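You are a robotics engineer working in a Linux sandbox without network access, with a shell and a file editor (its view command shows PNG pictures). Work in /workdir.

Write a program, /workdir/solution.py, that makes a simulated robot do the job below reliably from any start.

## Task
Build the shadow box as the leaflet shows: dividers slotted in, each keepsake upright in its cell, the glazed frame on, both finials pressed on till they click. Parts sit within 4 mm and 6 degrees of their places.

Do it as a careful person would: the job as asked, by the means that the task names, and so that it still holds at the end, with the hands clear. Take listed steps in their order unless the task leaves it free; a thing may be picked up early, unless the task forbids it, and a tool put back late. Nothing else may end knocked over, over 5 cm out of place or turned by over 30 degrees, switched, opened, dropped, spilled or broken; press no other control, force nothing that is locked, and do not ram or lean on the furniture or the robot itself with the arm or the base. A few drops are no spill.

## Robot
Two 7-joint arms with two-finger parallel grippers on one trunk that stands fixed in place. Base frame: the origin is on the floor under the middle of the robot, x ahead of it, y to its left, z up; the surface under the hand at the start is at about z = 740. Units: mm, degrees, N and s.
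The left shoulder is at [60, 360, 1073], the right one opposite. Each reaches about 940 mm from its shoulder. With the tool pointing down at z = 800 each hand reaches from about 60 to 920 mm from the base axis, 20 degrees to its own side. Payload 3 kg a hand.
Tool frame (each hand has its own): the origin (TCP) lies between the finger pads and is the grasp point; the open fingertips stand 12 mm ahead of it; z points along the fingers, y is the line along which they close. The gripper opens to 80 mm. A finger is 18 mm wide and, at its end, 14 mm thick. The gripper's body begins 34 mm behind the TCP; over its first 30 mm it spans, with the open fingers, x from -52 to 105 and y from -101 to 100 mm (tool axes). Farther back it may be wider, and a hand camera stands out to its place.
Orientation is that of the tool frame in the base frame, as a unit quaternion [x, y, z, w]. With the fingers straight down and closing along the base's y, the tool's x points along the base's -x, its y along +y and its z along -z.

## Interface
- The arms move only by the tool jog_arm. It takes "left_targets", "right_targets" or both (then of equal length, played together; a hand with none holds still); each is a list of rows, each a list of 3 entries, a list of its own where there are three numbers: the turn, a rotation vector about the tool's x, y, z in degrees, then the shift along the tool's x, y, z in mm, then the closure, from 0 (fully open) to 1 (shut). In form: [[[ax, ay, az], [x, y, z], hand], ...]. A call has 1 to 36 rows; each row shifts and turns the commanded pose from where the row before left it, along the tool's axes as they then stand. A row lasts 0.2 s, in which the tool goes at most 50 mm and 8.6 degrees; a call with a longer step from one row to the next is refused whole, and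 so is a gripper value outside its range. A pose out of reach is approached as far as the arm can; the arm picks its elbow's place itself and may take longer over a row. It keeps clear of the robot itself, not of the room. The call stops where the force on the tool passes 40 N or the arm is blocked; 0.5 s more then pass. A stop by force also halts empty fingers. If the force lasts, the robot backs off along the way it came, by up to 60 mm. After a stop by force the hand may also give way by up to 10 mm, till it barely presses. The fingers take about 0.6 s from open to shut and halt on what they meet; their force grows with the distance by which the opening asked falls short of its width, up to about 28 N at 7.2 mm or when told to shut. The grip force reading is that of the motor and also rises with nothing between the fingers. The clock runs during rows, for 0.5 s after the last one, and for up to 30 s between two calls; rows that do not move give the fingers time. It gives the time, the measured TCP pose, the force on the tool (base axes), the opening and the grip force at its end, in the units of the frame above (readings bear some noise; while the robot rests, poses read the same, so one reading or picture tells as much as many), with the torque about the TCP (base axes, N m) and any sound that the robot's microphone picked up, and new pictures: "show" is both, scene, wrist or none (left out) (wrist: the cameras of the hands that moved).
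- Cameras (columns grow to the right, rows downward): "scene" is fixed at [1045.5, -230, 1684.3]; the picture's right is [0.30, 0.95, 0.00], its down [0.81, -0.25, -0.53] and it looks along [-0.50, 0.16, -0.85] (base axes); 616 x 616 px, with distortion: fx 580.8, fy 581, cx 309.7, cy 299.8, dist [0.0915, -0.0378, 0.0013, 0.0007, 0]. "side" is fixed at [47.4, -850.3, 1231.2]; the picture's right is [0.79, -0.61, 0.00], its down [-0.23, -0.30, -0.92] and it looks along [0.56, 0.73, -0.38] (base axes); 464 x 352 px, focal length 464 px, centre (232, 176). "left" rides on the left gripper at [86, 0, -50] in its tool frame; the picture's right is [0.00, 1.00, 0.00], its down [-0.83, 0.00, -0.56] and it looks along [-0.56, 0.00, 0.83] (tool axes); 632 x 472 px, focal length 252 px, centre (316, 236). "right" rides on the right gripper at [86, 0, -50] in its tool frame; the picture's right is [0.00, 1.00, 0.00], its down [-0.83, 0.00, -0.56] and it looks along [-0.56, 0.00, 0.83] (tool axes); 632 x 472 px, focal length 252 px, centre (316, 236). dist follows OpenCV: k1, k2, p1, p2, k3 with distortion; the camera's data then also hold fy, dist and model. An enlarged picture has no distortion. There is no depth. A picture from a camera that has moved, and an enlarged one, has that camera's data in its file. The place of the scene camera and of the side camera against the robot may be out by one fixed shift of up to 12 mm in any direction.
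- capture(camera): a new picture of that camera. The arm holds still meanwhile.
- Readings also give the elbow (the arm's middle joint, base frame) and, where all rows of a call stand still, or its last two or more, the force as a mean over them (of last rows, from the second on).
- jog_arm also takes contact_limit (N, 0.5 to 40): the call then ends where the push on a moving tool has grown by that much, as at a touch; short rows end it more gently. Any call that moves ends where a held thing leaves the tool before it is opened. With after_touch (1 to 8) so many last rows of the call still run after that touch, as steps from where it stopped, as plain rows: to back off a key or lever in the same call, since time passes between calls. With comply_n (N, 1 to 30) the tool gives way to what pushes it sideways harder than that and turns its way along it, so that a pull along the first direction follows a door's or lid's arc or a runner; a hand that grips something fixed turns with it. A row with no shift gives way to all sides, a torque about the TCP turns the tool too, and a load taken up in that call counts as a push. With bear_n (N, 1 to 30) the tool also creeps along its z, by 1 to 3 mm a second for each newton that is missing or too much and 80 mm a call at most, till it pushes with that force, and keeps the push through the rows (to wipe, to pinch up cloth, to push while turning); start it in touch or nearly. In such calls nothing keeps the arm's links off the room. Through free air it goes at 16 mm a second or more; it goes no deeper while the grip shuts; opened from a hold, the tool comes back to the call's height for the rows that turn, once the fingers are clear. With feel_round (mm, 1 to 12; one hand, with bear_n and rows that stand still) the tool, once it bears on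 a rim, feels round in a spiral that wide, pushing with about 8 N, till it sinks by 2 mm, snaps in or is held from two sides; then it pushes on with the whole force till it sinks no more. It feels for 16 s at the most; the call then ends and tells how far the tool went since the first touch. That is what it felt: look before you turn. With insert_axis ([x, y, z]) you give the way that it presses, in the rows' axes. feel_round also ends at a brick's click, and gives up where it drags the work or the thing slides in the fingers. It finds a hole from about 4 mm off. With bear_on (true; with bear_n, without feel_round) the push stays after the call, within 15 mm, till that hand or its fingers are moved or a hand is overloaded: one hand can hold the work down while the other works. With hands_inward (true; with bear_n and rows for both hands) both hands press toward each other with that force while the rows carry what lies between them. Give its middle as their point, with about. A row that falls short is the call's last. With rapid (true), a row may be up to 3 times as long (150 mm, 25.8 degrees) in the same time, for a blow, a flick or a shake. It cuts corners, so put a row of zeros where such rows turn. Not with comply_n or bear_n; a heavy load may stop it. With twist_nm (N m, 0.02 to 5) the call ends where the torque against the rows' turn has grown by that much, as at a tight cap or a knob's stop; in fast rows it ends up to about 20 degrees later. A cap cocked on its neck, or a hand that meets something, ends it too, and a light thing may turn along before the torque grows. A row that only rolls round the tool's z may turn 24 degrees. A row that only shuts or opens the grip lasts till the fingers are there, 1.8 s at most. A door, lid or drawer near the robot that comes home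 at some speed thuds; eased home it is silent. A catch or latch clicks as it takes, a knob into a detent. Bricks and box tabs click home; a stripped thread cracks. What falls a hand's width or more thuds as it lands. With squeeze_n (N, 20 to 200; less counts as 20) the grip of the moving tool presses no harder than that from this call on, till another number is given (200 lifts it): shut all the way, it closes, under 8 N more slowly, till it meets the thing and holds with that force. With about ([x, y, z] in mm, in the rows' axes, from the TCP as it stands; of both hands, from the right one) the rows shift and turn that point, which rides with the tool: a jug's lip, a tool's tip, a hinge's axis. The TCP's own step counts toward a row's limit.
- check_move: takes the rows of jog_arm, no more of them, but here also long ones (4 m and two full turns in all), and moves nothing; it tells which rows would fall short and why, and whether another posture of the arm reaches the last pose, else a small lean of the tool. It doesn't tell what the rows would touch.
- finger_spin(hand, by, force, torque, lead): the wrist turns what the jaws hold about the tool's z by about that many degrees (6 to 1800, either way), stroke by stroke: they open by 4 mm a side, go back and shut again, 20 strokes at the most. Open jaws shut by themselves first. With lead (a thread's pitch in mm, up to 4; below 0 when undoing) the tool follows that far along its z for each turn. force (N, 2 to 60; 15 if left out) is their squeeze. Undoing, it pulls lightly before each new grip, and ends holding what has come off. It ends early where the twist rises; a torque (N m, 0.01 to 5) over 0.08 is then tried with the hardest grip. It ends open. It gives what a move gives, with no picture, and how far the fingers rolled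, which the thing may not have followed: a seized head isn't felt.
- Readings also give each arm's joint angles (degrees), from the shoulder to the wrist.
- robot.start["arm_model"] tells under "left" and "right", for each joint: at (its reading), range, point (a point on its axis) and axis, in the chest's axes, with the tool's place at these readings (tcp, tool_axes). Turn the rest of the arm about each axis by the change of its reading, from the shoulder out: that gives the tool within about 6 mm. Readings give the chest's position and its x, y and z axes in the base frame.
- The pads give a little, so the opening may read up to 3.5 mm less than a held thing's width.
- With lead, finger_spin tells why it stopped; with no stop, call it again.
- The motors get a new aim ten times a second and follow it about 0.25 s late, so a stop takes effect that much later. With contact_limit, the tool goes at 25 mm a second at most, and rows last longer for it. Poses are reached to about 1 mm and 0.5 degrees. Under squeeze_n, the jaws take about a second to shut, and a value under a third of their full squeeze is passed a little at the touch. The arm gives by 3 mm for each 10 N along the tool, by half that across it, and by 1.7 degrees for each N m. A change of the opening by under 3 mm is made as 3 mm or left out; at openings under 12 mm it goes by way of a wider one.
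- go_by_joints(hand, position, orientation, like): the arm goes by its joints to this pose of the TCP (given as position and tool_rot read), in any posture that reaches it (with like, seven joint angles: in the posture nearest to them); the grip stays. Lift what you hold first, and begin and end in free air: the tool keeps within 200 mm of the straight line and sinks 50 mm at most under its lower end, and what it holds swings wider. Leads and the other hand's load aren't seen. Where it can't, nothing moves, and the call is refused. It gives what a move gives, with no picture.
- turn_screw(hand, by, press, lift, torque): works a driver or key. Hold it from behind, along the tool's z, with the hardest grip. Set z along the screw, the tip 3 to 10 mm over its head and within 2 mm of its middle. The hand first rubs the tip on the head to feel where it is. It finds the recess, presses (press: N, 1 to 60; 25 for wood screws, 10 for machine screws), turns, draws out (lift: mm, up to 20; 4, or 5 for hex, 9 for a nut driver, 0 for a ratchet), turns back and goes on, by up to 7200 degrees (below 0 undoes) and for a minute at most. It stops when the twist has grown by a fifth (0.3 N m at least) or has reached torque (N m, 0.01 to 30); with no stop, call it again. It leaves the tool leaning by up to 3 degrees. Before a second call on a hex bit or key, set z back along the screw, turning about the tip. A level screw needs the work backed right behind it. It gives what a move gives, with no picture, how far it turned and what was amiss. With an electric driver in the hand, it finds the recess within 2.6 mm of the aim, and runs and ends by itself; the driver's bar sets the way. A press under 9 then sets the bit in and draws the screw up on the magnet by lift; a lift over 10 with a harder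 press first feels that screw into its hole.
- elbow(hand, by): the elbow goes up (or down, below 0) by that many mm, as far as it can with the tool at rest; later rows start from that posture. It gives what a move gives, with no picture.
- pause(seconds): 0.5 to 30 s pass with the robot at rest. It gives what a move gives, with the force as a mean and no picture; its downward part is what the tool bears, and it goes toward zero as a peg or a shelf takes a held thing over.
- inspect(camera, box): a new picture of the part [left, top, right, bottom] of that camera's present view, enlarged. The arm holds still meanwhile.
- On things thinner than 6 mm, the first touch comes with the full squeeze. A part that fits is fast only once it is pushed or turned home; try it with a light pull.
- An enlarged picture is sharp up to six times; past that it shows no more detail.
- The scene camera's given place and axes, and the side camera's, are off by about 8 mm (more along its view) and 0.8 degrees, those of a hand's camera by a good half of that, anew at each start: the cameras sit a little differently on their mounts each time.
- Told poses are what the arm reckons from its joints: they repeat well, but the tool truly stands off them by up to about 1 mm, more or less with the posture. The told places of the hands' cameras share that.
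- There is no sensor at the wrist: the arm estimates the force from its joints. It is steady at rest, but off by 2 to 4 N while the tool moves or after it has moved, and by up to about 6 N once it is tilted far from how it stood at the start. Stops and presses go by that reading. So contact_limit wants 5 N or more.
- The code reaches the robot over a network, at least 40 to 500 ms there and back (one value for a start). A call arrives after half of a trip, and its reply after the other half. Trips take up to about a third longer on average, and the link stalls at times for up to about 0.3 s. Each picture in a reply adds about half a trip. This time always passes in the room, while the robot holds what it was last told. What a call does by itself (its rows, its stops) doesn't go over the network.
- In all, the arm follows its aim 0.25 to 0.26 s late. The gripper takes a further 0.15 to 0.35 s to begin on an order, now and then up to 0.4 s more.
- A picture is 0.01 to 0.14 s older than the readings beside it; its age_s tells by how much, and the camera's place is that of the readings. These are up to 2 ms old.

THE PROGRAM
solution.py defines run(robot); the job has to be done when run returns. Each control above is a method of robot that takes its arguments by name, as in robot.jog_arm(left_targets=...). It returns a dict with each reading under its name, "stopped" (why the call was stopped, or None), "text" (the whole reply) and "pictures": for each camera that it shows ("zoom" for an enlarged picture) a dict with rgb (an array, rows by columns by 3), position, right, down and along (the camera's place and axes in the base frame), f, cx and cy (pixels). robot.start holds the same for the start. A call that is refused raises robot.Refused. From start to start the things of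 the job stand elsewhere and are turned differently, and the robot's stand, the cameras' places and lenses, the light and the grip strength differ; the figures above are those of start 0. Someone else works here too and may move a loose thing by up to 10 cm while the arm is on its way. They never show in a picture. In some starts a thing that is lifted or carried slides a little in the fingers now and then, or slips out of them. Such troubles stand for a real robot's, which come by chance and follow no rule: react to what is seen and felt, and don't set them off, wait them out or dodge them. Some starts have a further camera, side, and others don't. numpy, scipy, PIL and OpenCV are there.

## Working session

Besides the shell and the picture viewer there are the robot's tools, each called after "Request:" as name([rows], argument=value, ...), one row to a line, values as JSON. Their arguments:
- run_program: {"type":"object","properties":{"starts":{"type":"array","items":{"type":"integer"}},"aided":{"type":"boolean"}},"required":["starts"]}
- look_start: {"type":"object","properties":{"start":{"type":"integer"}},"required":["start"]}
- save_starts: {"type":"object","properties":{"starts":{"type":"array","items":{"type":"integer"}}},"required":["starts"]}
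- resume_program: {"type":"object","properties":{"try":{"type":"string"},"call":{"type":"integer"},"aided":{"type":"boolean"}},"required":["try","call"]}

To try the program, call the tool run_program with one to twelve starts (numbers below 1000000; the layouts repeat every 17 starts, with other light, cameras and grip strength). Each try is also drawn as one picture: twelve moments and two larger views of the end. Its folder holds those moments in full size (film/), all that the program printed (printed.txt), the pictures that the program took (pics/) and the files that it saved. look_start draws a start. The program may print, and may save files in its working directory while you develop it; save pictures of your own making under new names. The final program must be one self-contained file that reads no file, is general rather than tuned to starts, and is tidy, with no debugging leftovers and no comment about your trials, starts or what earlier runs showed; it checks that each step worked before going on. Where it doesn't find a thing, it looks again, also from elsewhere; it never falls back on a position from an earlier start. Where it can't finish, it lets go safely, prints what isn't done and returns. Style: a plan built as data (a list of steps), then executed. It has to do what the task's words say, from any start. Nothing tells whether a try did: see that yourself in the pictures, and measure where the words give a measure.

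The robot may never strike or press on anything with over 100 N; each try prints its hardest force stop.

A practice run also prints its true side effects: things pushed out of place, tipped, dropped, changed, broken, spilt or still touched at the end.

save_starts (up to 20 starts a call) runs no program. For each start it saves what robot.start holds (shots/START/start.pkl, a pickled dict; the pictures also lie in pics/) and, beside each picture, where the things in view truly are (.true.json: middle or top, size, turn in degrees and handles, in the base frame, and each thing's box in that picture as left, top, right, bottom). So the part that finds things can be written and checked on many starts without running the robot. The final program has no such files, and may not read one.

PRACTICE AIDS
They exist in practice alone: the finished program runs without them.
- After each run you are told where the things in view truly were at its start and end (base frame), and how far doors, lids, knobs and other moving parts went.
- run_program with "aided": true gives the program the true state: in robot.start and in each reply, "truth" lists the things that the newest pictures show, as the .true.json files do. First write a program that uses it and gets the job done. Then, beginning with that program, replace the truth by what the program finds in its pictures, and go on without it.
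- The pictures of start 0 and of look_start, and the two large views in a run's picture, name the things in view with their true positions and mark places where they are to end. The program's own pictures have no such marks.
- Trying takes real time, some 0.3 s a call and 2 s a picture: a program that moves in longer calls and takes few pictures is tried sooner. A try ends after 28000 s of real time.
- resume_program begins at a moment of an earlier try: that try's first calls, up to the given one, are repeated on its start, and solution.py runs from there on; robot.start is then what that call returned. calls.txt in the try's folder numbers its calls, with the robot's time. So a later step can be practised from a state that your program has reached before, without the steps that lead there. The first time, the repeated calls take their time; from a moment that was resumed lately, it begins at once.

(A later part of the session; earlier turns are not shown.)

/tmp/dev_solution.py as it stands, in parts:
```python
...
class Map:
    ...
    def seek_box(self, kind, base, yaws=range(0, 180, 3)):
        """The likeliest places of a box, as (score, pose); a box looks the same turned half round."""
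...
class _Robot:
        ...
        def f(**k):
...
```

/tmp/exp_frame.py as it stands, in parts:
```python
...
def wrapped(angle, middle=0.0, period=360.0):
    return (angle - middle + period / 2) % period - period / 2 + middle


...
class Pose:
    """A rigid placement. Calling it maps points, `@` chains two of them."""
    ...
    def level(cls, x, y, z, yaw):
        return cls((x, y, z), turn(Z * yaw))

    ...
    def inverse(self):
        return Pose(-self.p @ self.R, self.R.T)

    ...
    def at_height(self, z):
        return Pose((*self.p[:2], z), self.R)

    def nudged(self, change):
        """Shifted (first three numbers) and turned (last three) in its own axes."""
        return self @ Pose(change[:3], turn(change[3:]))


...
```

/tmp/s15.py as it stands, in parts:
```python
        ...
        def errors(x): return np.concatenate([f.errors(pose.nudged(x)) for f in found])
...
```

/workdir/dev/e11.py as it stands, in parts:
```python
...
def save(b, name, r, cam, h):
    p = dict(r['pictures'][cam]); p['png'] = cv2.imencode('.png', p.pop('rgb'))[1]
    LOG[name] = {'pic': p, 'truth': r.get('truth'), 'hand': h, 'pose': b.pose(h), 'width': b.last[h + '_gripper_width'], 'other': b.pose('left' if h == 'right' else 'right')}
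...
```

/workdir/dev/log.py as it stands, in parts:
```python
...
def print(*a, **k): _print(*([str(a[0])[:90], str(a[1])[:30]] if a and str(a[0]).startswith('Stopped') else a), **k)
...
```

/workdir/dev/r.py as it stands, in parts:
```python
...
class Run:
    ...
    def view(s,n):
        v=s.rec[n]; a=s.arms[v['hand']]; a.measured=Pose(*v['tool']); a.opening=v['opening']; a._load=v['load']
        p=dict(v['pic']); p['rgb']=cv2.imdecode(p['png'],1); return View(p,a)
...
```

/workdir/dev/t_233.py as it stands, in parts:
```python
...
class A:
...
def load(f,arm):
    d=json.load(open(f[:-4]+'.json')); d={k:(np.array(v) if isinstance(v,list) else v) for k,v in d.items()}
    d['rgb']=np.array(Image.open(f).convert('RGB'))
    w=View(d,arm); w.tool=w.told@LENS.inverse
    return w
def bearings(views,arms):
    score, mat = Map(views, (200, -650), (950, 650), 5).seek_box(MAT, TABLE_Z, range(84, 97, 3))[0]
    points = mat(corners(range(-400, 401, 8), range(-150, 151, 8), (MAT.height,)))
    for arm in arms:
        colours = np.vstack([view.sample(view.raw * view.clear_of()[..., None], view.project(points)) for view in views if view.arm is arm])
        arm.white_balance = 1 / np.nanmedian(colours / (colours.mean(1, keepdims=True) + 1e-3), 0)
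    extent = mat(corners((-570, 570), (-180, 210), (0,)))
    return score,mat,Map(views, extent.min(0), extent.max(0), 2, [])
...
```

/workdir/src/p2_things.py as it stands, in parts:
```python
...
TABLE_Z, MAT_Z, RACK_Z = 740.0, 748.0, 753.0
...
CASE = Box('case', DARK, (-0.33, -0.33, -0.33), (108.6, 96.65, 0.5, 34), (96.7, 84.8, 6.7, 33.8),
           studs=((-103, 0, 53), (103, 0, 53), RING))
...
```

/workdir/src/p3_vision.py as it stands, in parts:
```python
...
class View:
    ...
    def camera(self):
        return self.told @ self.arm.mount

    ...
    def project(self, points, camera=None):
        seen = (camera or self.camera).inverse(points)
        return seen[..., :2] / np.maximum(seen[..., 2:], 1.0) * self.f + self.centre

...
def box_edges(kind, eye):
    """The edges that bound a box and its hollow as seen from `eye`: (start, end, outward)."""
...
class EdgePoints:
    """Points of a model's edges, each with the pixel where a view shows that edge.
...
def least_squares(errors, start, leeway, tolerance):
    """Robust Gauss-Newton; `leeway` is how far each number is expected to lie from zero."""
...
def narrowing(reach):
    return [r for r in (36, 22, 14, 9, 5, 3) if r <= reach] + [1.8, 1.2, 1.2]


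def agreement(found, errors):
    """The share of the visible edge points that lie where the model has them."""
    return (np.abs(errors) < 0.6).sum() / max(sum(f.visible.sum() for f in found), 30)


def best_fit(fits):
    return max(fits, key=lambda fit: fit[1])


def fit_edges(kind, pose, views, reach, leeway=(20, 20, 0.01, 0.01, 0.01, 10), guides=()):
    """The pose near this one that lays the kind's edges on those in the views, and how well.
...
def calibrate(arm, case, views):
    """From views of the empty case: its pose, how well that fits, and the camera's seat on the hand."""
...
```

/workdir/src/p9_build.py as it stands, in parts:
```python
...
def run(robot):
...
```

View /tmp/lay.png

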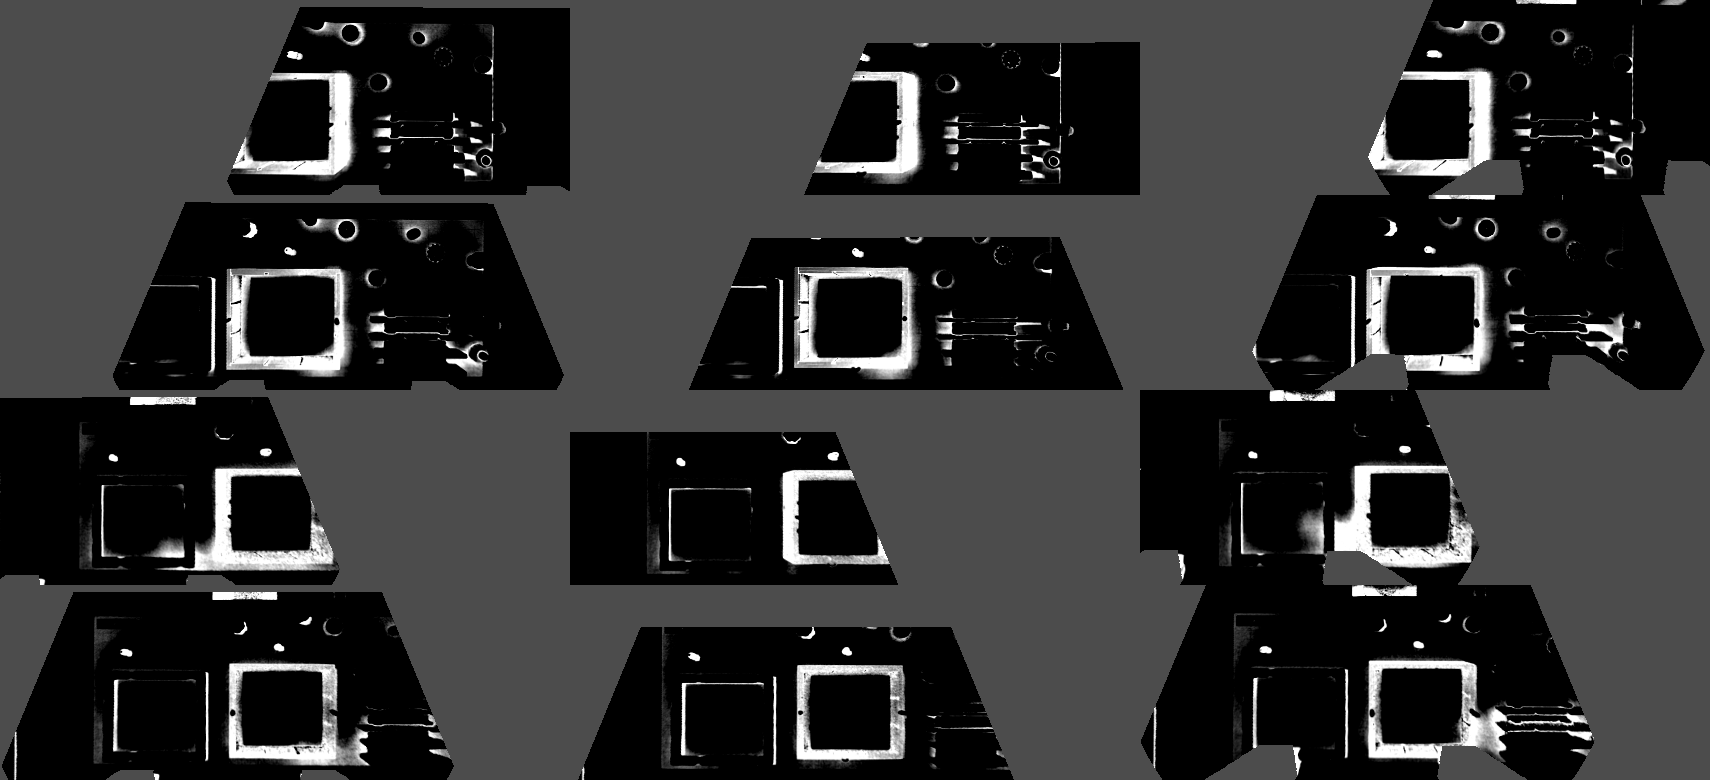

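```bash
cd /workdir; ls runs | awk -F_ '{print $1}' | uniq -c | tail -30; nproc; cat > dev/t_bear.py <<'E'
import sys, glob, pickle, os
sys.argv=[sys.argv[0],'x']+sys.argv[1:]
sys.path.insert(0,'/workdir/dev')
from t_233 import *
from multiprocessing import Pool
def one(run):
    cv2.setNumThreads(1)
    fs=[f for f in sorted(glob.glob(f'{run}/pics/*.png')) if not f.split('/')[-1].startswith('000')][:14]
    kinds=[f.split('_')[-1][:-4] for f in fs]
    if kinds!=['left','left','right','right']+['zoom']*10: return None
    L,R=A('left'),A('right')
    views=[load(f,L if 'left' in f else R) for f in fs[:4]]
    score,mat,chart=bearings(views,[L,R])
    c=chart.seek_box(CASE,MAT_Z)
    case=c[0][1]; out=[]
    for arm,g in ((R,fs[4:9]),(L,fs[9:14])):
        own=[load(f,arm) for f in g]
        case,q,m=best_fit(calibrate(arm,case@Pose.level(0,0,0,y),own) for y in (0,90))
        out.append((case.p,case.yaw,q,m.p))
    print(run[5:],'guess err',(c[0][1].p-case.p)[:2].round(),round(wrapped(c[0][1].yaw-case.yaw,0,180)),'sc',[round(float(s),2) for s,_ in c],'q',[round(o[2],2) for o in out],'R-L',(out[0][0]-out[1][0])[:2].round(1),'mounts',[o[3].round(1) for o in out],flush=True)
    return run,case.p,case.yaw
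if __name__=='__main__':
    runs=[r for r in sorted(glob.glob('runs/0[3-7]*'))]
    seen={}
    for r in runs: seen[r.split('start')[1]]=r
    with Pool(4) as p: res=[r for r in p.map(one,sorted(seen.values()),1) if r]
    pickle.dump(res,open('/tmp/bear.pkl','wb'))
E
time OMP_NUM_THREADS=1 OPENBLAS_NUM_THREADS=1 timeout 560 python dev/t_bear.py
```

```text
      1 041
      8 042
     12 043
      1 044
      1 045
      1 046
      1 047
      1 048
     12 049
      1 050
      1 051
      1 052
      1 053
      1 054
      1 055
      1 056
      1 057
      1 058
      1 059
      1 060
      1 061
     12 062
     12 063
      1 064
      4 065
      1 066
      1 067
      1 068
      1 069
     12 070
2
035_start158 guess err [ -2. -22.] 0 sc [0.31, 0.29, 0.25] q [np.float64(0.9), np.float64(0.9)] R-L [0.3 0.3] mounts [array([-0.3,  1.5, -1.5]), array([-0.4, -2.4, -8.4])]
035_start155 guess err [ -4. -22.] 3 sc [0.33, 0.33, 0.32] q [np.float64(0.91), np.float64(0.85)] R-L [0. 1.] mounts [array([ 0.6, -2. ,  9.8]), array([-3.2, -0.3, -2.1])]
035_start159 guess err [ -5. -29.] 0 sc [0.29, 0.28, 0.26] q [np.float64(0.94), np.float64(0.91)] R-L [ 0.6 -0.4] mounts [array([5.7, 5. , 2. ]), array([ 0.1, -1.8,  3.7])]
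035_start160 guess err [-4.  3.] 0 sc [0.31, 0.28, 0.25] q [np.float64(0.91), np.float64(0.86)] R-L [ 0.6 -0.1] mounts [array([ 0. , -3.9, -1.5]), array([ 0.6, -0.5, -5.5])]
035_start166 guess err [-26.  30.] -84 sc [0.33, 0.31, 0.26] q [np.float64(0.92), np.float64(0.85)] R-L [ 0.4 -0. ] mounts [array([-1.8,  3.7, 10. ]), array([-0.8, -1.4, -9. ])]
035_start161 guess err [-13.   4.] 0 sc [0.47, 0.25, 0.24] q [np.float64(0.93), np.float64(0.91)] R-L [-0.7  0.1] mounts [array([-2.7, -4.2, -1.2]), array([ 0.1, -0.6, -8.6])]
035_start167 guess err [  2. -26.] 0 sc [0.35, 0.25, 0.24] q [np.float64(0.94), np.float64(0.84)] R-L [-0.6 -0.6] mounts [array([ 0.3, -2.7, -9.9]), array([-0.2,  1.1, -5.8])]
042_start170 guess err [-3.  3.] 0 sc [0.44, 0.25, 0.24] q [np.float64(0.94), np.float64(0.92)] R-L [-0.8  0. ] mounts [array([-0.6, -0.3,  9.4]), array([-0.1, -0.2,  3.9])]
042_start171 guess err [-9.  1.] 3 sc [0.39, 0.32, 0.22] q [np.float64(0.86), np.float64(0.85)] R-L [-0.8  0.5] mounts [array([ 0.1,  0.2, -2.6]), array([ 5.5,  4.3, 10.3])]
042_start172 guess err [-8.  9.] 0 sc [0.37, 0.27, 0.21] q [np.float64(0.94), np.float64(0.83)] R-L [-1.1  0.4] mounts [array([-4.5, -3.1,  7.3]), array([-5.2,  3.3,  9.9])]
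042_start173 guess err [-5.  1.] 1 sc [0.47, 0.28, 0.27] q [np.float64(0.84), np.float64(0.91)] R-L [0.6 0.6] mounts [array([ 3.1,  0.6, -5.3]), array([-0.1, -2.4,  1.8])]
042_start177 guess err [-11.   3.] 0 sc [0.34, 0.27, 0.26] q [np.float64(0.9), np.float64(0.88)] R-L [-0.2  0.4] mounts [array([-2.2,  1.6, -1.7]), array([ 5.6,  0.5, -4. ])]
042_start178 guess err [-6.  5.] 0 sc [0.42, 0.24, 0.23] q [np.float64(0.9), np.float64(0.89)] R-L [0.7 0.5] mounts [array([ 1.4, -2.4,  9.8]), array([ 1.2,  1.3, -6.1])]
042_start180 guess err [-3. -1.] 0 sc [0.4, 0.34, 0.27] q [np.float64(0.88), np.float64(0.9)] R-L [0.1 0.2] mounts [array([1. , 2.6, 2.6]), array([ 2.4,  0.7, -5. ])]
043_start181 guess err [ -2. -16.] 0 sc [0.37, 0.33, 0.29] q [np.float64(0.93), np.float64(0.89)] R-L [ 0.6 -0.2] mounts [array([-0.3, -3.8,  4.7]), array([-2.3,  1.6, -5.8])]
043_start184 guess err [-4.  5.] 0 sc [0.38, 0.28, 0.28] q [np.float64(0.91), np.float64(0.9)] R-L [-0.6 -0.1] mounts [array([-3.5,  2. ,  9.8]), array([-3.4,  2.3,  7. ])]
043_start186 guess err [-13. -12.] 90 sc [0.33, 0.33, 0.26] q [np.float64(0.9), np.float64(0.89)] R-L [ 1.2 -1.5] mounts [array([-6.2, -0.1, -7.8]), array([-2.5,  3.5,  8.2])]
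043_start187 guess err [-1.  3.] 0 sc [0.45, 0.3, 0.27] q [np.float64(0.91), np.float64(0.81)] R-L [0.  0.7] mounts [array([-0.8, -2.8,  4.1]), array([-3.6, -1. ,  3. ])]
043_start188 guess err [ -8. -18.] 0 sc [0.35, 0.33, 0.27] q [np.float64(0.92), np.float64(0.83)] R-L [-0.5  0.6] mounts [array([-0.6, -0.4,  6.3]), array([-3.7,  5. , -3.9])]
043_start189 guess err [-8.  4.] 0 sc [0.41, 0.29, 0.27] q [np.float64(0.88), np.float64(0.86)] R-L [-0.4  0.8] mounts [array([-0.8,  1.9,  3.5]), array([1.3, 1.3, 4.5])]
043_start190 guess err [-2.  4.] -2 sc [0.49, 0.24, 0.22] q [np.float64(0.88), np.float64(0.9)] R-L [-0.   0.8] mounts [array([ 0.1, -2.4,  4.1]), array([-1.1, -4.3,  2. ])]
043_start192 guess err [1. 6.] 0 sc [0.29, 0.25, 0.24] q [np.float64(0.86), np.float64(0.93)] R-L [-0.  -0.4] mounts [array([ 1.1, -1.2,  5.4]), array([-0.2,  3.2,  0.7])]
043_start191 guess err [-4.  3.] 0 sc [0.32, 0.25, 0.25] q [np.float64(0.9), np.float64(0.92)] R-L [-0.3  0.1] mounts [array([ 1.4,  4.2, -1.8]), array([ 2.5, -2. , -1.3])]
049_start194 guess err [-11.  22.] 0 sc [0.32, 0.3, 0.25] q [np.float64(0.92), np.float64(0.91)] R-L [-0.8  0.9] mounts [array([2. , 0.3, 4.8]), array([ 1.2,  0.6, -3. ])]
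049_start195 guess err [-16.   6.] -3 sc [0.39, 0.27, 0.25] q [np.float64(0.93), np.float64(0.85)] R-L [-0.3  0.6] mounts [array([1.1, 1.8, 5.1]), array([-4.3,  0.7,  5.1])]
049_start196 guess err [-15. -27.] 0 sc [0.35, 0.35, 0.31] q [np.float64(0.92), np.float64(0.85)] R-L [ 1.1 -0.5] mounts [array([ 1.1, -2.2, -4.5]), array([  0.7,   2.5, -10.1])]
049_start197 guess err [ -1. -21.] 0 sc [0.39, 0.32, 0.29] q [np.float64(0.9), np.float64(0.89)] R-L [ 0.3 -0.7] mounts [array([-1.2, -1.3, -0.9]), array([-4. , -1.2, -5.4])]
049_start198 guess err [-1.  2.] 0 sc [0.33, 0.26, 0.26] q [np.float64(0.89), np.float64(0.92)] R-L [0.9 0.8] mounts [array([ 3.3, -3.9,  6.5]), array([1.5, 2.4, 9.8])]
049_start201 guess err [-2.  4.] -3 sc [0.36, 0.23, 0.2] q [np.float64(0.9), np.float64(0.87)] R-L [-0.3  0.5] mounts [array([-1.6,  4. , 13.4]), array([ 2. , -1.7, -1.3])]
049_start200 guess err [-9.  6.] 3 sc [0.37, 0.34, 0.26] q [np.float64(0.93), np.float64(0.86)] R-L [ 0.5 -0.1] mounts [array([-4.6,  1.7,  2.9]), array([0.2, 1.5, 0.8])]
049_start202 guess err [-5. -5.] 90 sc [0.35, 0.25, 0.23] q [np.float64(0.92), np.float64(0.88)] R-L [0.3 0.3] mounts [array([-3.5, -4.7,  1.9]), array([-3.4, -0.3,  1.2])]
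049_start203 guess err [ -7. -13.] 89 sc [0.42, 0.37, 0.24] q [np.float64(0.88), np.float64(0.7)] R-L [0.5 0.4] mounts [array([ 3.1, -1.6,  8.5]), array([ 0.2, -0.1,  6.7])]
062_start205 guess err [-6.  2.] 0 sc [0.35, 0.32, 0.31] q [np.float64(0.89), np.float64(0.88)] R-L [0.7 0.3] mounts [array([ 0. , -2.1, -0.8]), array([-0.9,  0.9,  1.2])]
049_start204 guess err [1. 3.] 0 sc [0.45, 0.26, 0.25] q [np.float64(0.86), np.float64(0.87)] R-L [ 1.  -0.5] mounts [array([ 0. , -1.9, -0. ]), array([ 1.5, -6.6, -0.8])]
062_start206 guess err [-10.  -2.] 0 sc [0.36, 0.31, 0.29] q [np.float64(0.86), np.float64(0.86)] R-L [0.8 0.1] mounts [array([ 1.4,  2.8, -3. ]), array([3. , 1.8, 2.4])]
062_start207 guess err [-13.  -0.] 1 sc [0.48, 0.26, 0.22] q [np.float64(0.9), np.float64(0.9)] R-L [-0.3 -0.7] mounts [array([-0.1, -3.3, -8.9]), array([-0.8,  3.2,  1.3])]
062_start209 guess err [ -3. -20.] 0 sc [0.32, 0.24, 0.24] q [np.float64(0.81), np.float64(0.91)] R-L [1.  0.2] mounts [array([-0.5,  5. , -7.8]), array([-3. ,  1.1, -3.3])]
062_start208 guess err [3. 7.] -3 sc [0.32, 0.27, 0.24] q [np.float64(0.94), np.float64(0.92)] R-L [ 0.  -0.1] mounts [array([-3.1, -5. ,  1.8]), array([ 1.3, -2.3,  3.7])]
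062_start210 guess err [ -7. -22.] 0 sc [0.31, 0.3, 0.28] q [np.float64(0.93), np.float64(0.93)] R-L [0.5 0.3] mounts [array([0.5, 5.4, 5.9]), array([-2.6,  0.2,  4.4])]
062_start211 guess err [ -9. -26.] 0 sc [0.31, 0.3, 0.27] q [np.float64(0.92), np.float64(0.88)] R-L [0.3 0.1] mounts [array([5.5, 2.4, 2.4]), array([-0.1,  1.3,  1. ])]
062_start214 guess err [-6.  4.] 0 sc [0.38, 0.34, 0.28] q [np.float64(0.84), np.float64(0.89)] R-L [-0.6  0.8] mounts [array([-0.6, -0.3,  1.1]), array([-0.2,  2. , -3.9])]
062_start216 guess err [ -4. -29.] 0 sc [0.35, 0.29, 0.28] q [np.float64(0.9), np.float64(0.88)] R-L [0.3 0.3] mounts [array([ 3.1,  3.2, -2.2]), array([-0.9,  0.5, 10.6])]
062_start215 guess err [-7.  5.] 0 sc [0.36, 0.31, 0.29] q [np.float64(0.89), np.float64(0.92)] R-L [-0.4  0.2] mounts [array([-1.1,  4.1, -0.4]), array([-0.6, -2.2, -1.3])]
062_start212 guess err [-3.  0.] 0 sc [0.47, 0.32, 0.27] q [np.float64(0.88), np.float64(0.92)] R-L [0.3 1.2] mounts [array([ 2.4, -2.9, -3.8]), array([-0.9,  1.2,  2.3])]
063_start221 guess err [-17.   2.] -3 sc [0.32, 0.25, 0.24] q [np.float64(0.85), np.float64(0.9)] R-L [-0.9  0. ] mounts [array([-0.5,  3.7, -7.4]), array([4. , 0. , 0.3])]
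063_start220 guess err [-17.  13.] -3 sc [0.34, 0.22, 0.22] q [np.float64(0.86), np.float64(0.82)] R-L [0.4 0.5] mounts [array([-1.1, -1.8, -3.1]), array([-2.6,  3.2, -2.9])]
063_start224 guess err [-8.  2.] 1 sc [0.49, 0.24, 0.22] q [np.float64(0.9), np.float64(0.9)] R-L [0.3 0.1] mounts [array([-0.8, -2.2,  1.9]), array([2. , 1.2, 3.2])]
063_start222 guess err [ -8. -27.] 3 sc [0.32, 0.29, 0.23] q [np.float64(0.9), np.float64(0.87)] R-L [-0.3 -0.1] mounts [array([ 4.9, -0.2, -0.8]), array([ 0.9,  4.6, -0.4])]
063_start227 guess err [ -3. -26.] 0 sc [0.33, 0.25, 0.23] q [np.float64(0.92), np.float64(0.93)] R-L [ 0.2 -0.1] mounts [array([ 3.8,  5.8, -2.8]), array([ 1.6, -1.5, -3.1])]
063_start225 guess err [ -1. -21.] 0 sc [0.33, 0.28, 0.23] q [np.float64(0.92), np.float64(0.92)] R-L [-0.1 -1. ] mounts [array([ 0.4,  0.4, -9.8]), array([-4.1,  1.6,  4.9])]
063_start229 guess err [-9. -3.] 0 sc [0.39, 0.33, 0.3] q [np.float64(0.91), np.float64(0.88)] R-L [ 0.9 -0.9] mounts [array([2.3, 3.1, 0.5]), array([-0.4,  0.4, -2.5])]
063_start230 guess err [-16.  35.] -3 sc [0.39, 0.36, 0.31] q [np.float64(0.88), np.float64(0.88)] R-L [-0.9 -0.3] mounts [array([-2.6, -0.3, -1.8]), array([-6.3,  0.5, -5.5])]
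065_start219 guess err [-18.   3.] 0 sc [0.33, 0.25, 0.24] q [np.float64(0.91), np.float64(0.82)] R-L [-0.9  0.6] mounts [array([ 2.3, -4.2,  7.8]), array([ 0.3,  1.1, -1.7])]
065_start226 guess err [-4.  7.] 0 sc [0.31, 0.3, 0.25] q [np.float64(0.92), np.float64(0.9)] R-L [-0.2  0.9] mounts [array([-1.6,  3.3, -1.4]), array([-2.1,  1.7,  2.6])]
065_start228 guess err [-6.  7.] 0 sc [0.36, 0.28, 0.26] q [np.float64(0.9), np.float64(0.9)] R-L [0.  0.3] mounts [array([-2.8,  3.1,  2.3]), array([-1. , -2.9, -1.1])]
070_start231 guess err [ -8. -28.] 0 sc [0.39, 0.31, 0.29] q [np.float64(0.93), np.float64(0.91)] R-L [-0.2 -0.3] mounts [array([ 1.6,  5.2, -3.5]), array([0.1, 3. , 4.5])]
070_start234 guess err [-19.  29.] -87 sc [0.39, 0.38, 0.21] q [np.float64(0.91), np.float64(0.82)] R-L [-0.3 -0.8] mounts [array([-2.2,  5. ,  8.7]), array([ 2.6,  0.3, -0.3])]
070_start235 guess err [ -6. -26.] 0 sc [0.33, 0.31, 0.26] q [np.float64(0.93), np.float64(0.89)] R-L [-0.4  0.6] mounts [array([ 1.5,  2.8, -2.8]), array([1.6, 0.3, 0. ])]
070_start236 guess err [-19. -15.] 90 sc [0.31, 0.23, 0.22] q [np.float64(0.91), np.float64(0.86)] R-L [0.7 0.3] mounts [array([ 6.1,  0.3, -2.3]), array([-1.9,  0.3, -4.9])]
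070_start232 guess err [ -8. -21.] 0 sc [0.36, 0.33, 0.32] q [np.float64(0.91), np.float64(0.9)] R-L [0.4 0.5] mounts [array([0.8, 3.8, 0.7]), array([-2. ,  4.6,  4.7])]
070_start239 guess err [-5.  6.] 0 sc [0.36, 0.24, 0.22] q [np.float64(0.88), np.float64(0.88)] R-L [-0.8  0.1] mounts [array([-0.4, -0.9, 10.7]), array([ 3. , -3.6,  9.3])]
070_start237 guess err [-7. 15.] -3 sc [0.33, 0.23, 0.22] q [np.float64(0.85), np.float64(0.85)] R-L [0.  0.3] mounts [array([ 3.5,  3.1, -3.2]), array([-3.4,  2.8,  1.3])]
070_start238 guess err [-12.   4.] 0 sc [0.46, 0.33, 0.28] q [np.float64(0.91), np.float64(0.87)] R-L [-0.4 -0.5] mounts [array([-2.8,  5.3,  5.4]), array([-1.7, -1.4,  0.5])]
070_start240 guess err [-9.  1.] 0 sc [0.33, 0.3, 0.26] q [np.float64(0.88), np.float64(0.85)] R-L [1.2 0.2] mounts [array([ 2.9, -0.1,  5.9]), array([ 2.6,  0.9, -8.1])]
070_start241 guess err [-4.  5.] 1 sc [0.49, 0.24, 0.21] q [np.float64(0.89), np.float64(0.92)] R-L [0.6 0.9] mounts [array([-4.2, -4.4, -8.8]), array([-0.3,  0.6, -0.1])]
070_start242 guess err [ -1. -21.] 0 sc [0.27, 0.25, 0.23] q [np.float64(0.9), np.float64(0.91)] R-L [-0.5  0.4] mounts [array([ 1.7, -0.6,  4.6]), array([ 1. ,  2.7, -3.3])]
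real	2m51.789s
user	5m36.429s
sys	0m2.947s
```

```bash
cd /workdir; cat > dev/t_233b.py <<'E'
import sys, glob
sys.argv=[sys.argv[0],'x']+sys.argv[1:]
sys.path.insert(0,'/workdir/dev')
from t_233 import *
run='runs/070_start233'
fs=[f for f in sorted(glob.glob(f'{run}/pics/*.png')) if not f.split('/')[-1].startswith('000')]
r=1
g=fs[9*r:9*r+9]
L,R=A('left'),A('right')
views=[load(f,L if 'left' in f else R) for f in g[:4]]
score,mat,chart=bearings(views,[L,R])
own=[load(f,R) for f in g[4:]]
case,q,m=calibrate(R,Pose.level(489.5,0,MAT_Z,-90),own)
R.mount=m
print(case.p,case.yaw,q,m.p,np.degrees(cv2.Rodrigues(m.R)[0].ravel()))
ims=[]
for w in own:
    im=cv2.resize(w.raw,None,fx=1.5,fy=1.5).clip(0,255).astype(np.uint8).copy()
    f=EdgePoints(w,CASE,case,1.2)
    e=f.errors(case)
    print((np.abs(e)<0.6).sum(),len(e),f.visible.sum())
    for a,b,_ in box_edges(CASE,case.inverse(w.camera.p)):
        pa,pb=(w.project(case(np.array([a,b])))+0.5)*1.5-0.5
        cv2.line(im,tuple((pa*16).astype(int)),tuple((pb*16).astype(int)),(0,200,255),1,cv2.LINE_AA,4)
    for p,er in zip(f.pixels,e):
        cv2.circle(im,tuple((((p+0.5)*1.5-0.5)*16).astype(int)),24,(0,255,0) if abs(er)<0.6 else (255,0,0),-1,cv2.LINE_AA,4)
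    ims.append(im)
Image.fromarray(np.vstack([np.hstack(ims[:2]),np.hstack(ims[2:4])])).save('/tmp/o233.png')
E
python dev/t_233b.py
```

```text
[491.65047001   2.30408209 747.86178985] -89.97419527792248 0.5884244372990354 [-1.15853473  1.9666366  -6.53980648] [ 0.06507816 -0.05528701 -0.07744167]
168 239 240
86 239 240
100 291 300
219 229 230
153 233 234
```

View /tmp/o233.png

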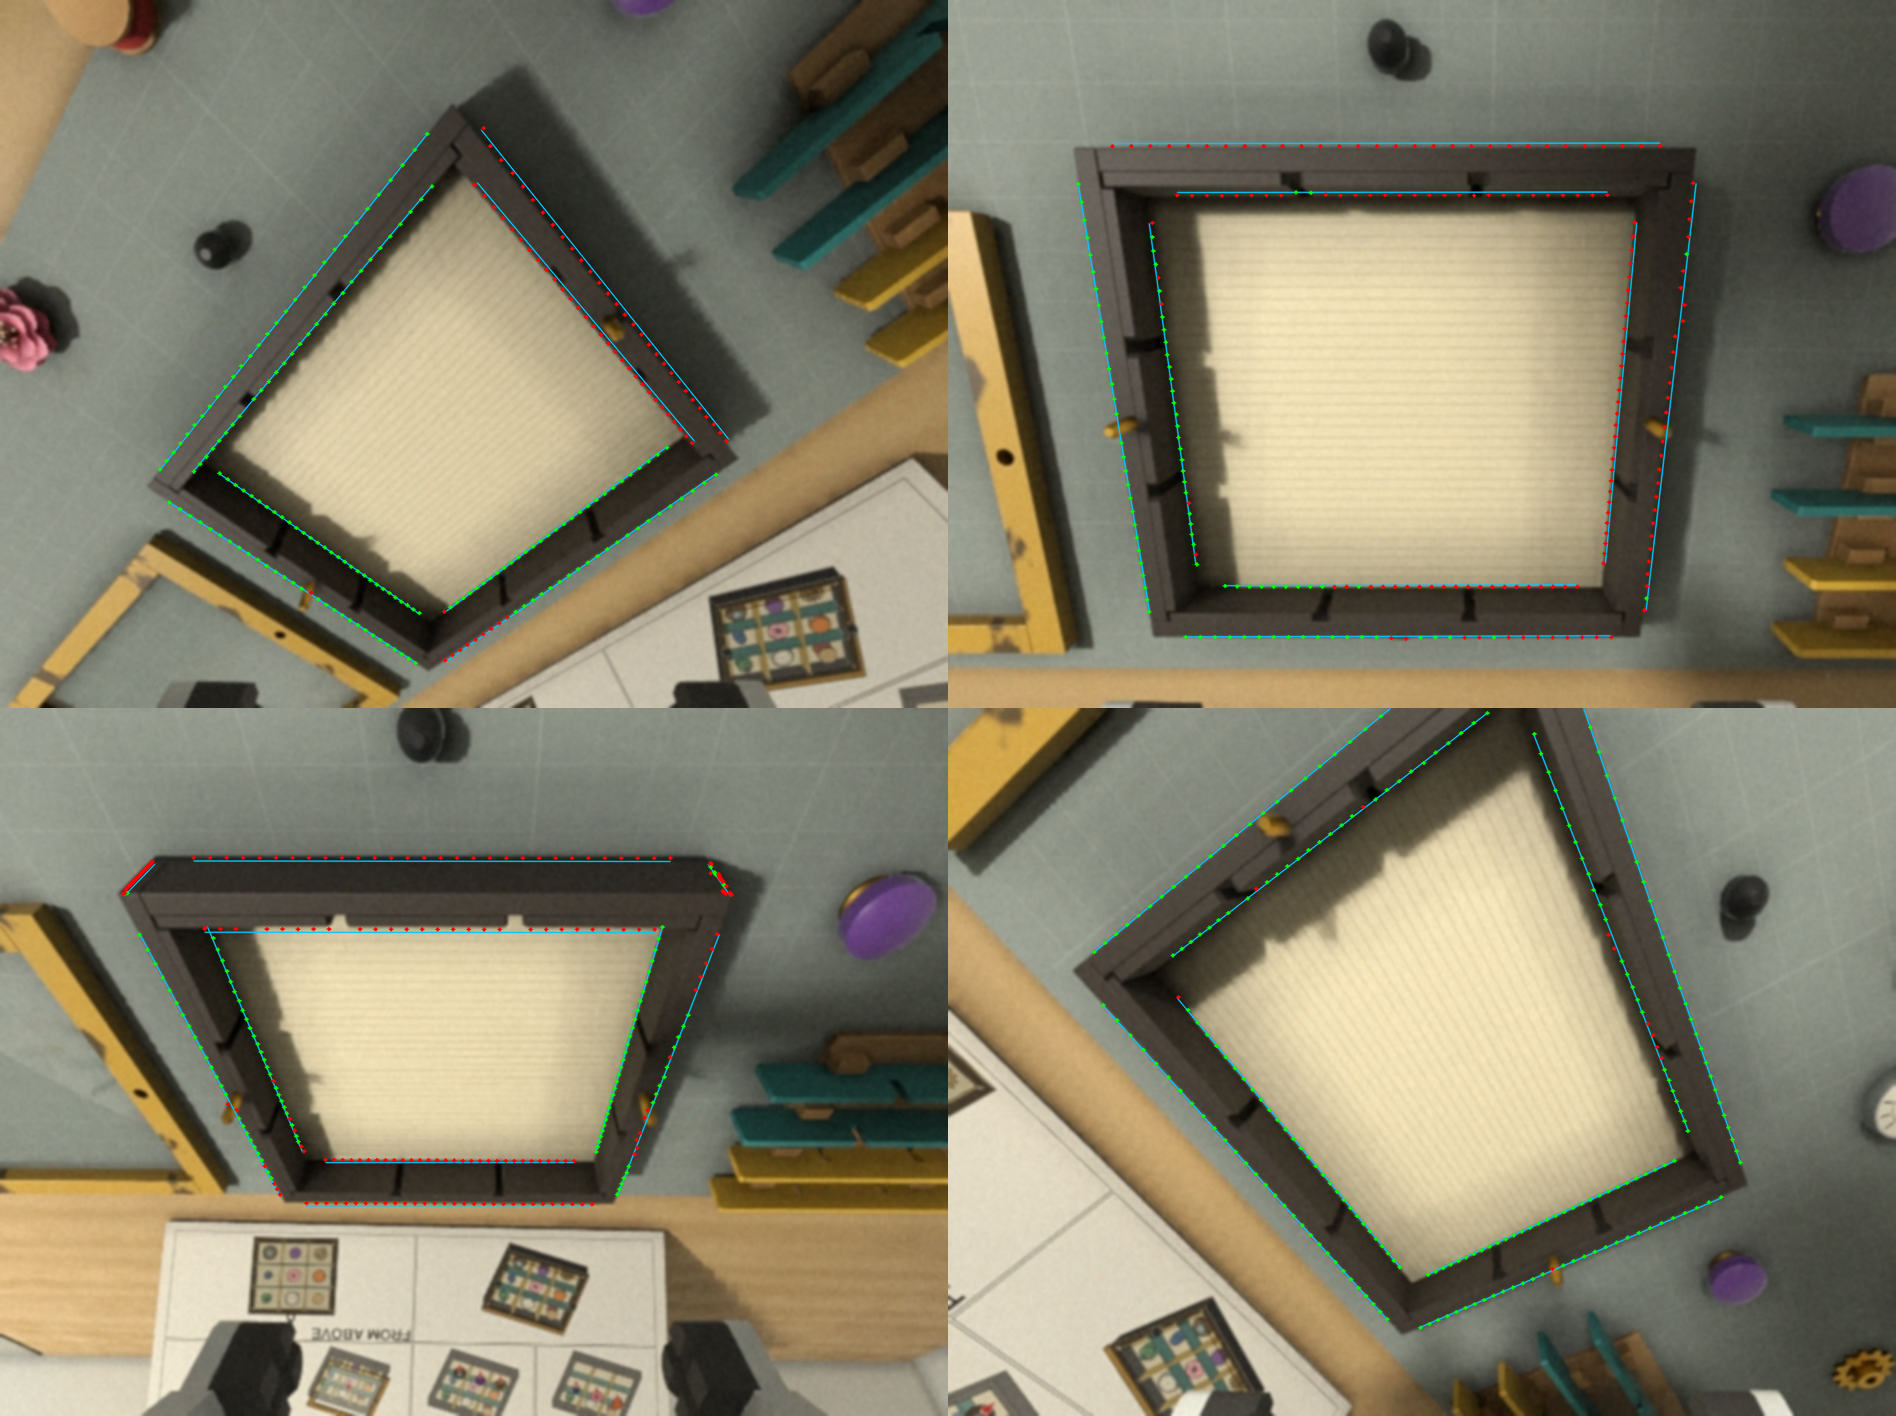

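```bash
cd /workdir; cat > dev/t_233c.py <<'E'
import sys, glob
sys.argv=[sys.argv[0],'x']+sys.argv[1:]
sys.path.insert(0,'/workdir/dev')
from t_233 import *
def cal(arm, case, views, spans, verbose=True):
    case, x = case.at_height(MAT_Z), np.zeros(12)
    leeway = [4, 4, 8, 0.5, 0.5, 0.5, 30, 30, 0.5, 0.01, 0.01, 10]
    for span in spans:
        arm.mount = Pose().nudged(x[:6])
        found = [EdgePoints(view, CASE, case.nudged(x[6:]), span) for view in views]
        def errors(y):
            return np.concatenate([f.errors(case.nudged(y[6:]), f.view.told.nudged(y[:6])) for f in found])
        x = least_squares(errors, x, leeway, span / 2.5)
        if verbose: print(span,round(agreement(found,errors(x)),2),x[:6].round(2),case.nudged(x[6:]).p.round(1))
    return case.nudged(x[6:]), agreement(found, errors(x)), Pose().nudged(x[:6])
if __name__=='__main__':
  run='runs/070_start233'
  fs=[f for f in sorted(glob.glob(f'{run}/pics/*.png')) if not f.split('/')[-1].startswith('000')]
  for r in range(3):
    g=fs[9*r:9*r+9]
    L,R=A('left'),A('right')
    views=[load(f,L if 'left' in f else R) for f in g[:4]]
    score,mat,chart=bearings(views,[L,R])
    own=[load(f,R) for f in g[4:]]
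    cal(R,Pose.level(489.5,0,MAT_Z,-90),own,[36,*narrowing(36)]+[1.8]*5+[1.2]*2)
    print()
E
python dev/t_233c.py
```

```text
36 0.18 [ 2.93  5.97 -4.16  0.91 -0.96 -0.05] [494.3   4.5 743.5]
36 0.21 [ 5.14  4.81 -4.93  0.71 -1.37  0.13] [494.1   4.7 743.7]
22 0.28 [ 3.06  3.84 -4.62  0.51 -0.72 -0.45] [492.9   3.1 744.9]
14 0.43 [ 0.11  2.21 -4.88  0.27 -0.16 -0.56] [491.7   2.1 745.8]
9 0.52 [-0.62  1.13 -5.47  0.11 -0.01 -0.59] [491.    1.6 746.2]
5 0.51 [-0.81  1.05 -5.92  0.07  0.   -0.54] [491.    1.4 746.7]
3 0.56 [-1.08  0.79 -6.75 -0.05  0.03 -0.51] [491.2   1.3 747.5]
1.8 0.67 [-1.21  1.7  -7.22  0.11 -0.   -0.31] [491.3   1.1 747.7]
1.2 0.64 [-1.25  1.67 -7.34  0.09 -0.03 -0.1 ] [491.5   1.  747.9]
1.2 0.64 [-1.28  1.67 -7.34  0.09 -0.03 -0.1 ] [491.4   1.  747.9]
1.8 0.66 [-1.31  1.84 -7.23  0.14  0.   -0.22] [491.4   1.1 747.7]
1.8 0.66 [-1.3   1.77 -7.24  0.13  0.   -0.22] [491.4   1.  747.7]
1.8 0.65 [-1.29  1.78 -7.23  0.13  0.   -0.22] [491.4   1.1 747.7]
1.8 0.66 [-1.3   1.8  -7.24  0.13  0.   -0.22] [491.4   1.1 747.7]
1.8 0.66 [-1.29  1.79 -7.23  0.13  0.   -0.22] [491.4   1.1 747.7]
1.2 0.64 [-1.28  1.69 -7.34  0.1  -0.03 -0.1 ] [491.5   1.  747.9]
1.2 0.64 [-1.27  1.69 -7.34  0.1  -0.03 -0.1 ] [491.5   1.  747.9]

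36 0.11 [-3.09  7.05 -3.74  1.29 -0.22  1.66] [493.2   5.9 743. ]
36 0.07 [-4.36 10.89 -4.67  1.85 -0.33  2.93] [493.4   8.5 742.6]
22 0.13 [-7.    9.49 -4.99  1.29 -0.07  3.26] [493.9   6.7 744.5]
14 0.24 [-4.31  5.74 -5.06  0.7   0.4   0.67] [493.1   4.1 745.8]
9 0.39 [-1.59  2.63 -4.66  0.37  0.12 -0.04] [491.4   3.  746. ]
5 0.46 [-0.95  2.29 -4.98  0.25 -0.07 -0.03] [491.3   2.6 746.5]
3 0.49 [-1.07  2.26 -5.96  0.15 -0.06 -0.07] [491.6   2.5 747.4]
1.8 0.59 [-0.98  1.64 -6.74  0.03 -0.06 -0.24] [491.6   2.1 747.7]
1.2 0.59 [-1.18  1.99 -6.55  0.07 -0.05 -0.07] [491.6   2.3 747.9]
1.2 0.59 [-1.16  1.97 -6.54  0.07 -0.06 -0.08] [491.7   2.3 747.9]
1.8 0.58 [-1.07  1.77 -6.62  0.05 -0.05 -0.19] [491.6   2.2 747.7]
1.8 0.59 [-1.11  1.85 -6.57  0.06 -0.05 -0.16] [491.6   2.2 747.7]
1.8 0.59 [-1.1   1.83 -6.59  0.06 -0.05 -0.17] [491.6   2.2 747.7]
1.8 0.59 [-1.12  1.83 -6.59  0.06 -0.04 -0.17] [491.6   2.2 747.7]
1.8 0.58 [-1.1   1.82 -6.6   0.06 -0.05 -0.17] [491.6   2.2 747.7]
1.2 0.59 [-1.17  1.96 -6.55  0.06 -0.06 -0.07] [491.6   2.3 747.9]
1.2 0.59 [-1.14  1.96 -6.54  0.06 -0.06 -0.08] [491.7   2.3 747.9]

36 0.19 [ 0.3   6.09 -4.75  0.83 -0.32 -0.66] [493.7   4.8 744.1]
36 0.2 [ 2.39  4.57 -4.48  0.67 -0.65 -0.42] [493.5   4.6 743.8]
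22 0.27 [ 0.49  3.03 -4.55  0.4  -0.12 -0.86] [492.3   2.9 745. ]
14 0.4 [-1.12  2.26 -4.98  0.26  0.17 -0.92] [491.4   2.1 745.8]
9 0.47 [-1.47  1.63 -5.44  0.15  0.21 -0.86] [490.9   1.8 746.3]
5 0.51 [-1.57  1.01 -5.88  0.03  0.2  -0.74] [490.9   1.6 746.8]
3 0.53 [-1.37  0.59 -6.68 -0.1   0.08 -0.38] [491.3   1.4 747.5]
1.8 0.68 [-1.24  1.95 -7.23  0.15 -0.03 -0.07] [491.4   1.  747.7]
1.2 0.66 [-1.3   1.86 -7.43  0.12 -0.03 -0.04] [491.5   1.  747.9]
1.2 0.67 [-1.34  1.89 -7.44  0.13 -0.03 -0.03] [491.6   1.  747.9]
1.8 0.67 [-1.3   2.07 -7.3   0.17 -0.02 -0.08] [491.5   1.  747.7]
1.8 0.67 [-1.31  2.03 -7.31  0.17 -0.02 -0.08] [491.5   1.  747.7]
1.8 0.67 [-1.29  2.01 -7.31  0.16 -0.02 -0.08] [491.5   1.  747.7]
1.8 0.67 [-1.3   2.02 -7.31  0.16 -0.02 -0.08] [491.5   1.  747.7]
1.8 0.67 [-1.3   2.02 -7.31  0.16 -0.02 -0.08] [491.5   1.  747.7]
1.2 0.66 [-1.33  1.88 -7.43  0.13 -0.03 -0.04] [491.6   1.  747.9]
1.2 0.67 [-1.36  1.9  -7.44  0.13 -0.03 -0.03] [491.6   1.  747.8]
```

```bash
cd /workdir; cat > dev/t_233d.py <<'E'
import sys, glob
sys.path.insert(0,'/workdir/dev')
from t_233c import *
for run,rounds in (('runs/070_start233',(0,1,2)),('runs/062_start216',(0,)),('runs/049_start203',(0,))):
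  fs=[f for f in sorted(glob.glob(f'{run}/pics/*.png')) if not f.split('/')[-1].startswith('000')]
  for r in rounds:
    g=fs[9*r:9*r+14]
    L,R=A('left'),A('right')
    views=[load(f,L if 'left' in f else R) for f in g[:4]]
    score,mat,chart=bearings(views,[L,R])
    arm,own=(L,g[9:14]) if '203' in run else (R,g[4:9])
    own=[load(f,arm) for f in own]
    guess=Pose.level(489.5,0,MAT_Z,-90) if '203' not in run else chart.seek_box(CASE,MAT_Z)[0][1]@Pose.level(0,0,0,90)
    case,q,m=calibrate(arm,guess,own); arm.mount=m
    print(run,r,round(q,2))
    for w in own:
        p,qq=fit_edges(CASE,case,[w],1.8,(5,5,5,1,1,1))
        p,qq=fit_edges(CASE,p,[w],1.8,(5,5,5,1,1,1))
        d=case.inverse@p
        print('   ',round(qq,2),(p.p-case.p).round(1),np.degrees(cv2.Rodrigues(d.R)[0].ravel()).round(2),w.told.p.round(),w.f)
E
python dev/t_233d.py; grep -n "" runs/070_start233/calls.txt | sed -n 13,23p;  sed -n 13,23p runs/062_start216/calls.txt; cat runs/070_start233/pics/000_right.json;  cat runs/070_start233/pics/0{18,20,23,25,28}_zoom.json
```

```text
runs/070_start233 0 0.64
    0.92 [-0.  -0.1 -0.2] [ 0.38  0.52 -0.05] [ 409.   39. 1011.] 367.0
    0.84 [ 0.5 -0.2 -0.5] [ 0.23  0.25 -0.15] [ 445.  -42. 1026.] 426.4
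    0.88 [-2.3  0.8  0.4] [-0.11  0.38  0.15] [323. -42. 962.] 331.9
    0.92 [-0.1  0.   0.2] [ 0.34  0.05 -0.06] [ 443. -123.  998.] 370.5
    0.97 [-0.2  0.  -0.2] [ 0.76  0.15 -0.04] [ 548. -124. 1016.] 381.1
runs/070_start233 1 0.59
    0.96 [ 0.2 -1.5 -0.8] [0.27 0.65 0.02] [ 406.  101. 1011.] 368.7
    0.88 [ 1.1 -0.7 -1.2] [ 0.32  0.23 -0.08] [ 442.   21. 1027.] 429.4
    0.87 [-1.9 -0.2 -0.2] [-0.12  0.5   0.19] [319.  20. 962.] 331.9
    0.96 [-0.  -0.  -0.2] [0.26 0.12 0.01] [440. -61. 998.] 369.6
    0.86 [-1.   0.  -0.9] [ 0.77  0.32 -0.02] [ 545.  -62. 1016.] 378.4
runs/070_start233 2 0.67
    0.91 [-0.3 -0.2 -0.1] [ 0.3   0.52 -0.03] [ 406.   37. 1012.] 368.7
    0.86 [ 0.3  0.  -0.7] [ 0.16  0.24 -0.07] [ 440.  -45. 1028.] 455.8
    0.89 [-2.6  1.2  0.8] [-0.13  0.59  0.19] [319. -45. 963.] 331.9
    0.94 [-0.   0.1  0.3] [ 0.31  0.09 -0.05] [ 439. -126.  999.] 372.2
    0.97 [-0.1 -0.1  0.1] [ 0.81  0.13 -0.05] [ 544. -127. 1017.] 380.2
runs/062_start216 0 0.9
    0.96 [-0.4 -0.  -0.1] [ 0.28  0.19 -0.03] [ 405.   52. 1010.] 367.9
    0.91 [-0.   0.  -0.2] [ 0.24  0.04 -0.02] [ 440.  -29. 1026.] 455.8
    0.9 [ 0.  -0.   0.2] [ 0.    0.07 -0.  ] [318. -29. 961.] 329.1
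    0.97 [-0.  -0.   0.1] [0.08 0.02 0.  ] [ 438. -110.  997.] 369.6
    0.99 [-0.1 -0.  -0.2] [ 0.29  0.05 -0.01] [ 544. -112. 1016.] 378.4
runs/049_start203 0 0.69
    0.9 [-0.3 -0.   0.4] [-0.1   0.23 -0.11] [ 658.  -30. 1009.] 367.0
    0.9 [-0.2 -0.2  0.4] [-0.14  0.17 -0.15] [ 661.   66. 1018.] 429.5
    0.82 [-0.   2.2  0.2] [0.12 0.26 0.09] [572.  50. 961.] 329.8
    0.89 [-0.1  0.6  0.1] [ 0.24  0.04 -0.08] [692. 132. 997.] 370.5
    0.93 [-0.  -0.3 -0.2] [ 0.04 -0.09 -0.1 ] [ 798.  134. 1015.] 377.5
13:13 23.8 s jog_arm
14:14 23.8 s inspect
15:15 26.7 s jog_arm
16:16 26.7 s inspect
17:17 29.4 s jog_arm
18:18 29.5 s inspect
19:19 32.7 s jog_arm
20:20 32.8 s inspect
21:21 36.2 s jog_arm
22:22 36.3 s inspect
23:23 38.6 s jog_arm
13 27.2 s jog_arm
14 27.3 s inspect
15 30.3 s jog_arm
16 30.4 s inspect
17 33.2 s jog_arm
18 33.3 s inspect
19 36.7 s jog_arm
20 36.9 s inspect
21 40.4 s jog_arm
22 40.6 s inspect
23 43.3 s jog_arm
{"position": [571.5, -206.7, 1085.9], "right": [0.0026, 1.0, 0.0038], "down": [0.8218, -0.0042, 0.5698], "along": [0.5698, 0.0016, -0.8218], "f": 252.0, "cx": 316.0, "cy": 236.0, "age_s": 0.099}{"position": [409.3, 38.8, 1010.9], "right": [0.7087, 0.7055, 0.0009], "down": [0.5856, -0.5892, 0.5568], "along": [0.3933, -0.394, -0.8306], "f": 367.0, "cx": 302.9, "cy": 343.7, "age_s": 0.104}{"position": [444.6, -42.2, 1026.0], "right": [0.002, 1.0, 0.0014], "down": [0.944, -0.0024, 0.3299], "along": [0.3299, 0.0006, -0.944], "f": 426.4, "cx": 325.3, "cy": 341.7, "age_s": 0.096}{"position": [322.7, -41.7, 961.6], "right": [0.0042, 1.0, 0.0049], "down": [0.6129, -0.0064, 0.7902], "along": [0.7902, -0.0002, -0.6129], "f": 331.9, "cx": 318.6, "cy": 310.7, "age_s": 0.106}{"position": [442.8, -123.4, 997.7], "right": [-0.8653, 0.5012, 0.0048], "down": [0.4158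, 0.7126, 0.5649], "along": [0.2797, 0.4909, -0.8252], "f": 370.5, "cx": 354.2, "cy": 346.9, "age_s": 0.089}{"position": [547.9, -124.4, 1015.5], "right": [-0.8212, -0.5708, 0.004], "down": [-0.4691, 0.6789, 0.5648], "along": [-0.325, 0.4619, -0.8253], "f": 381.1, "cx": 287.3, "cy": 356.8, "age_s": 0.093}
```

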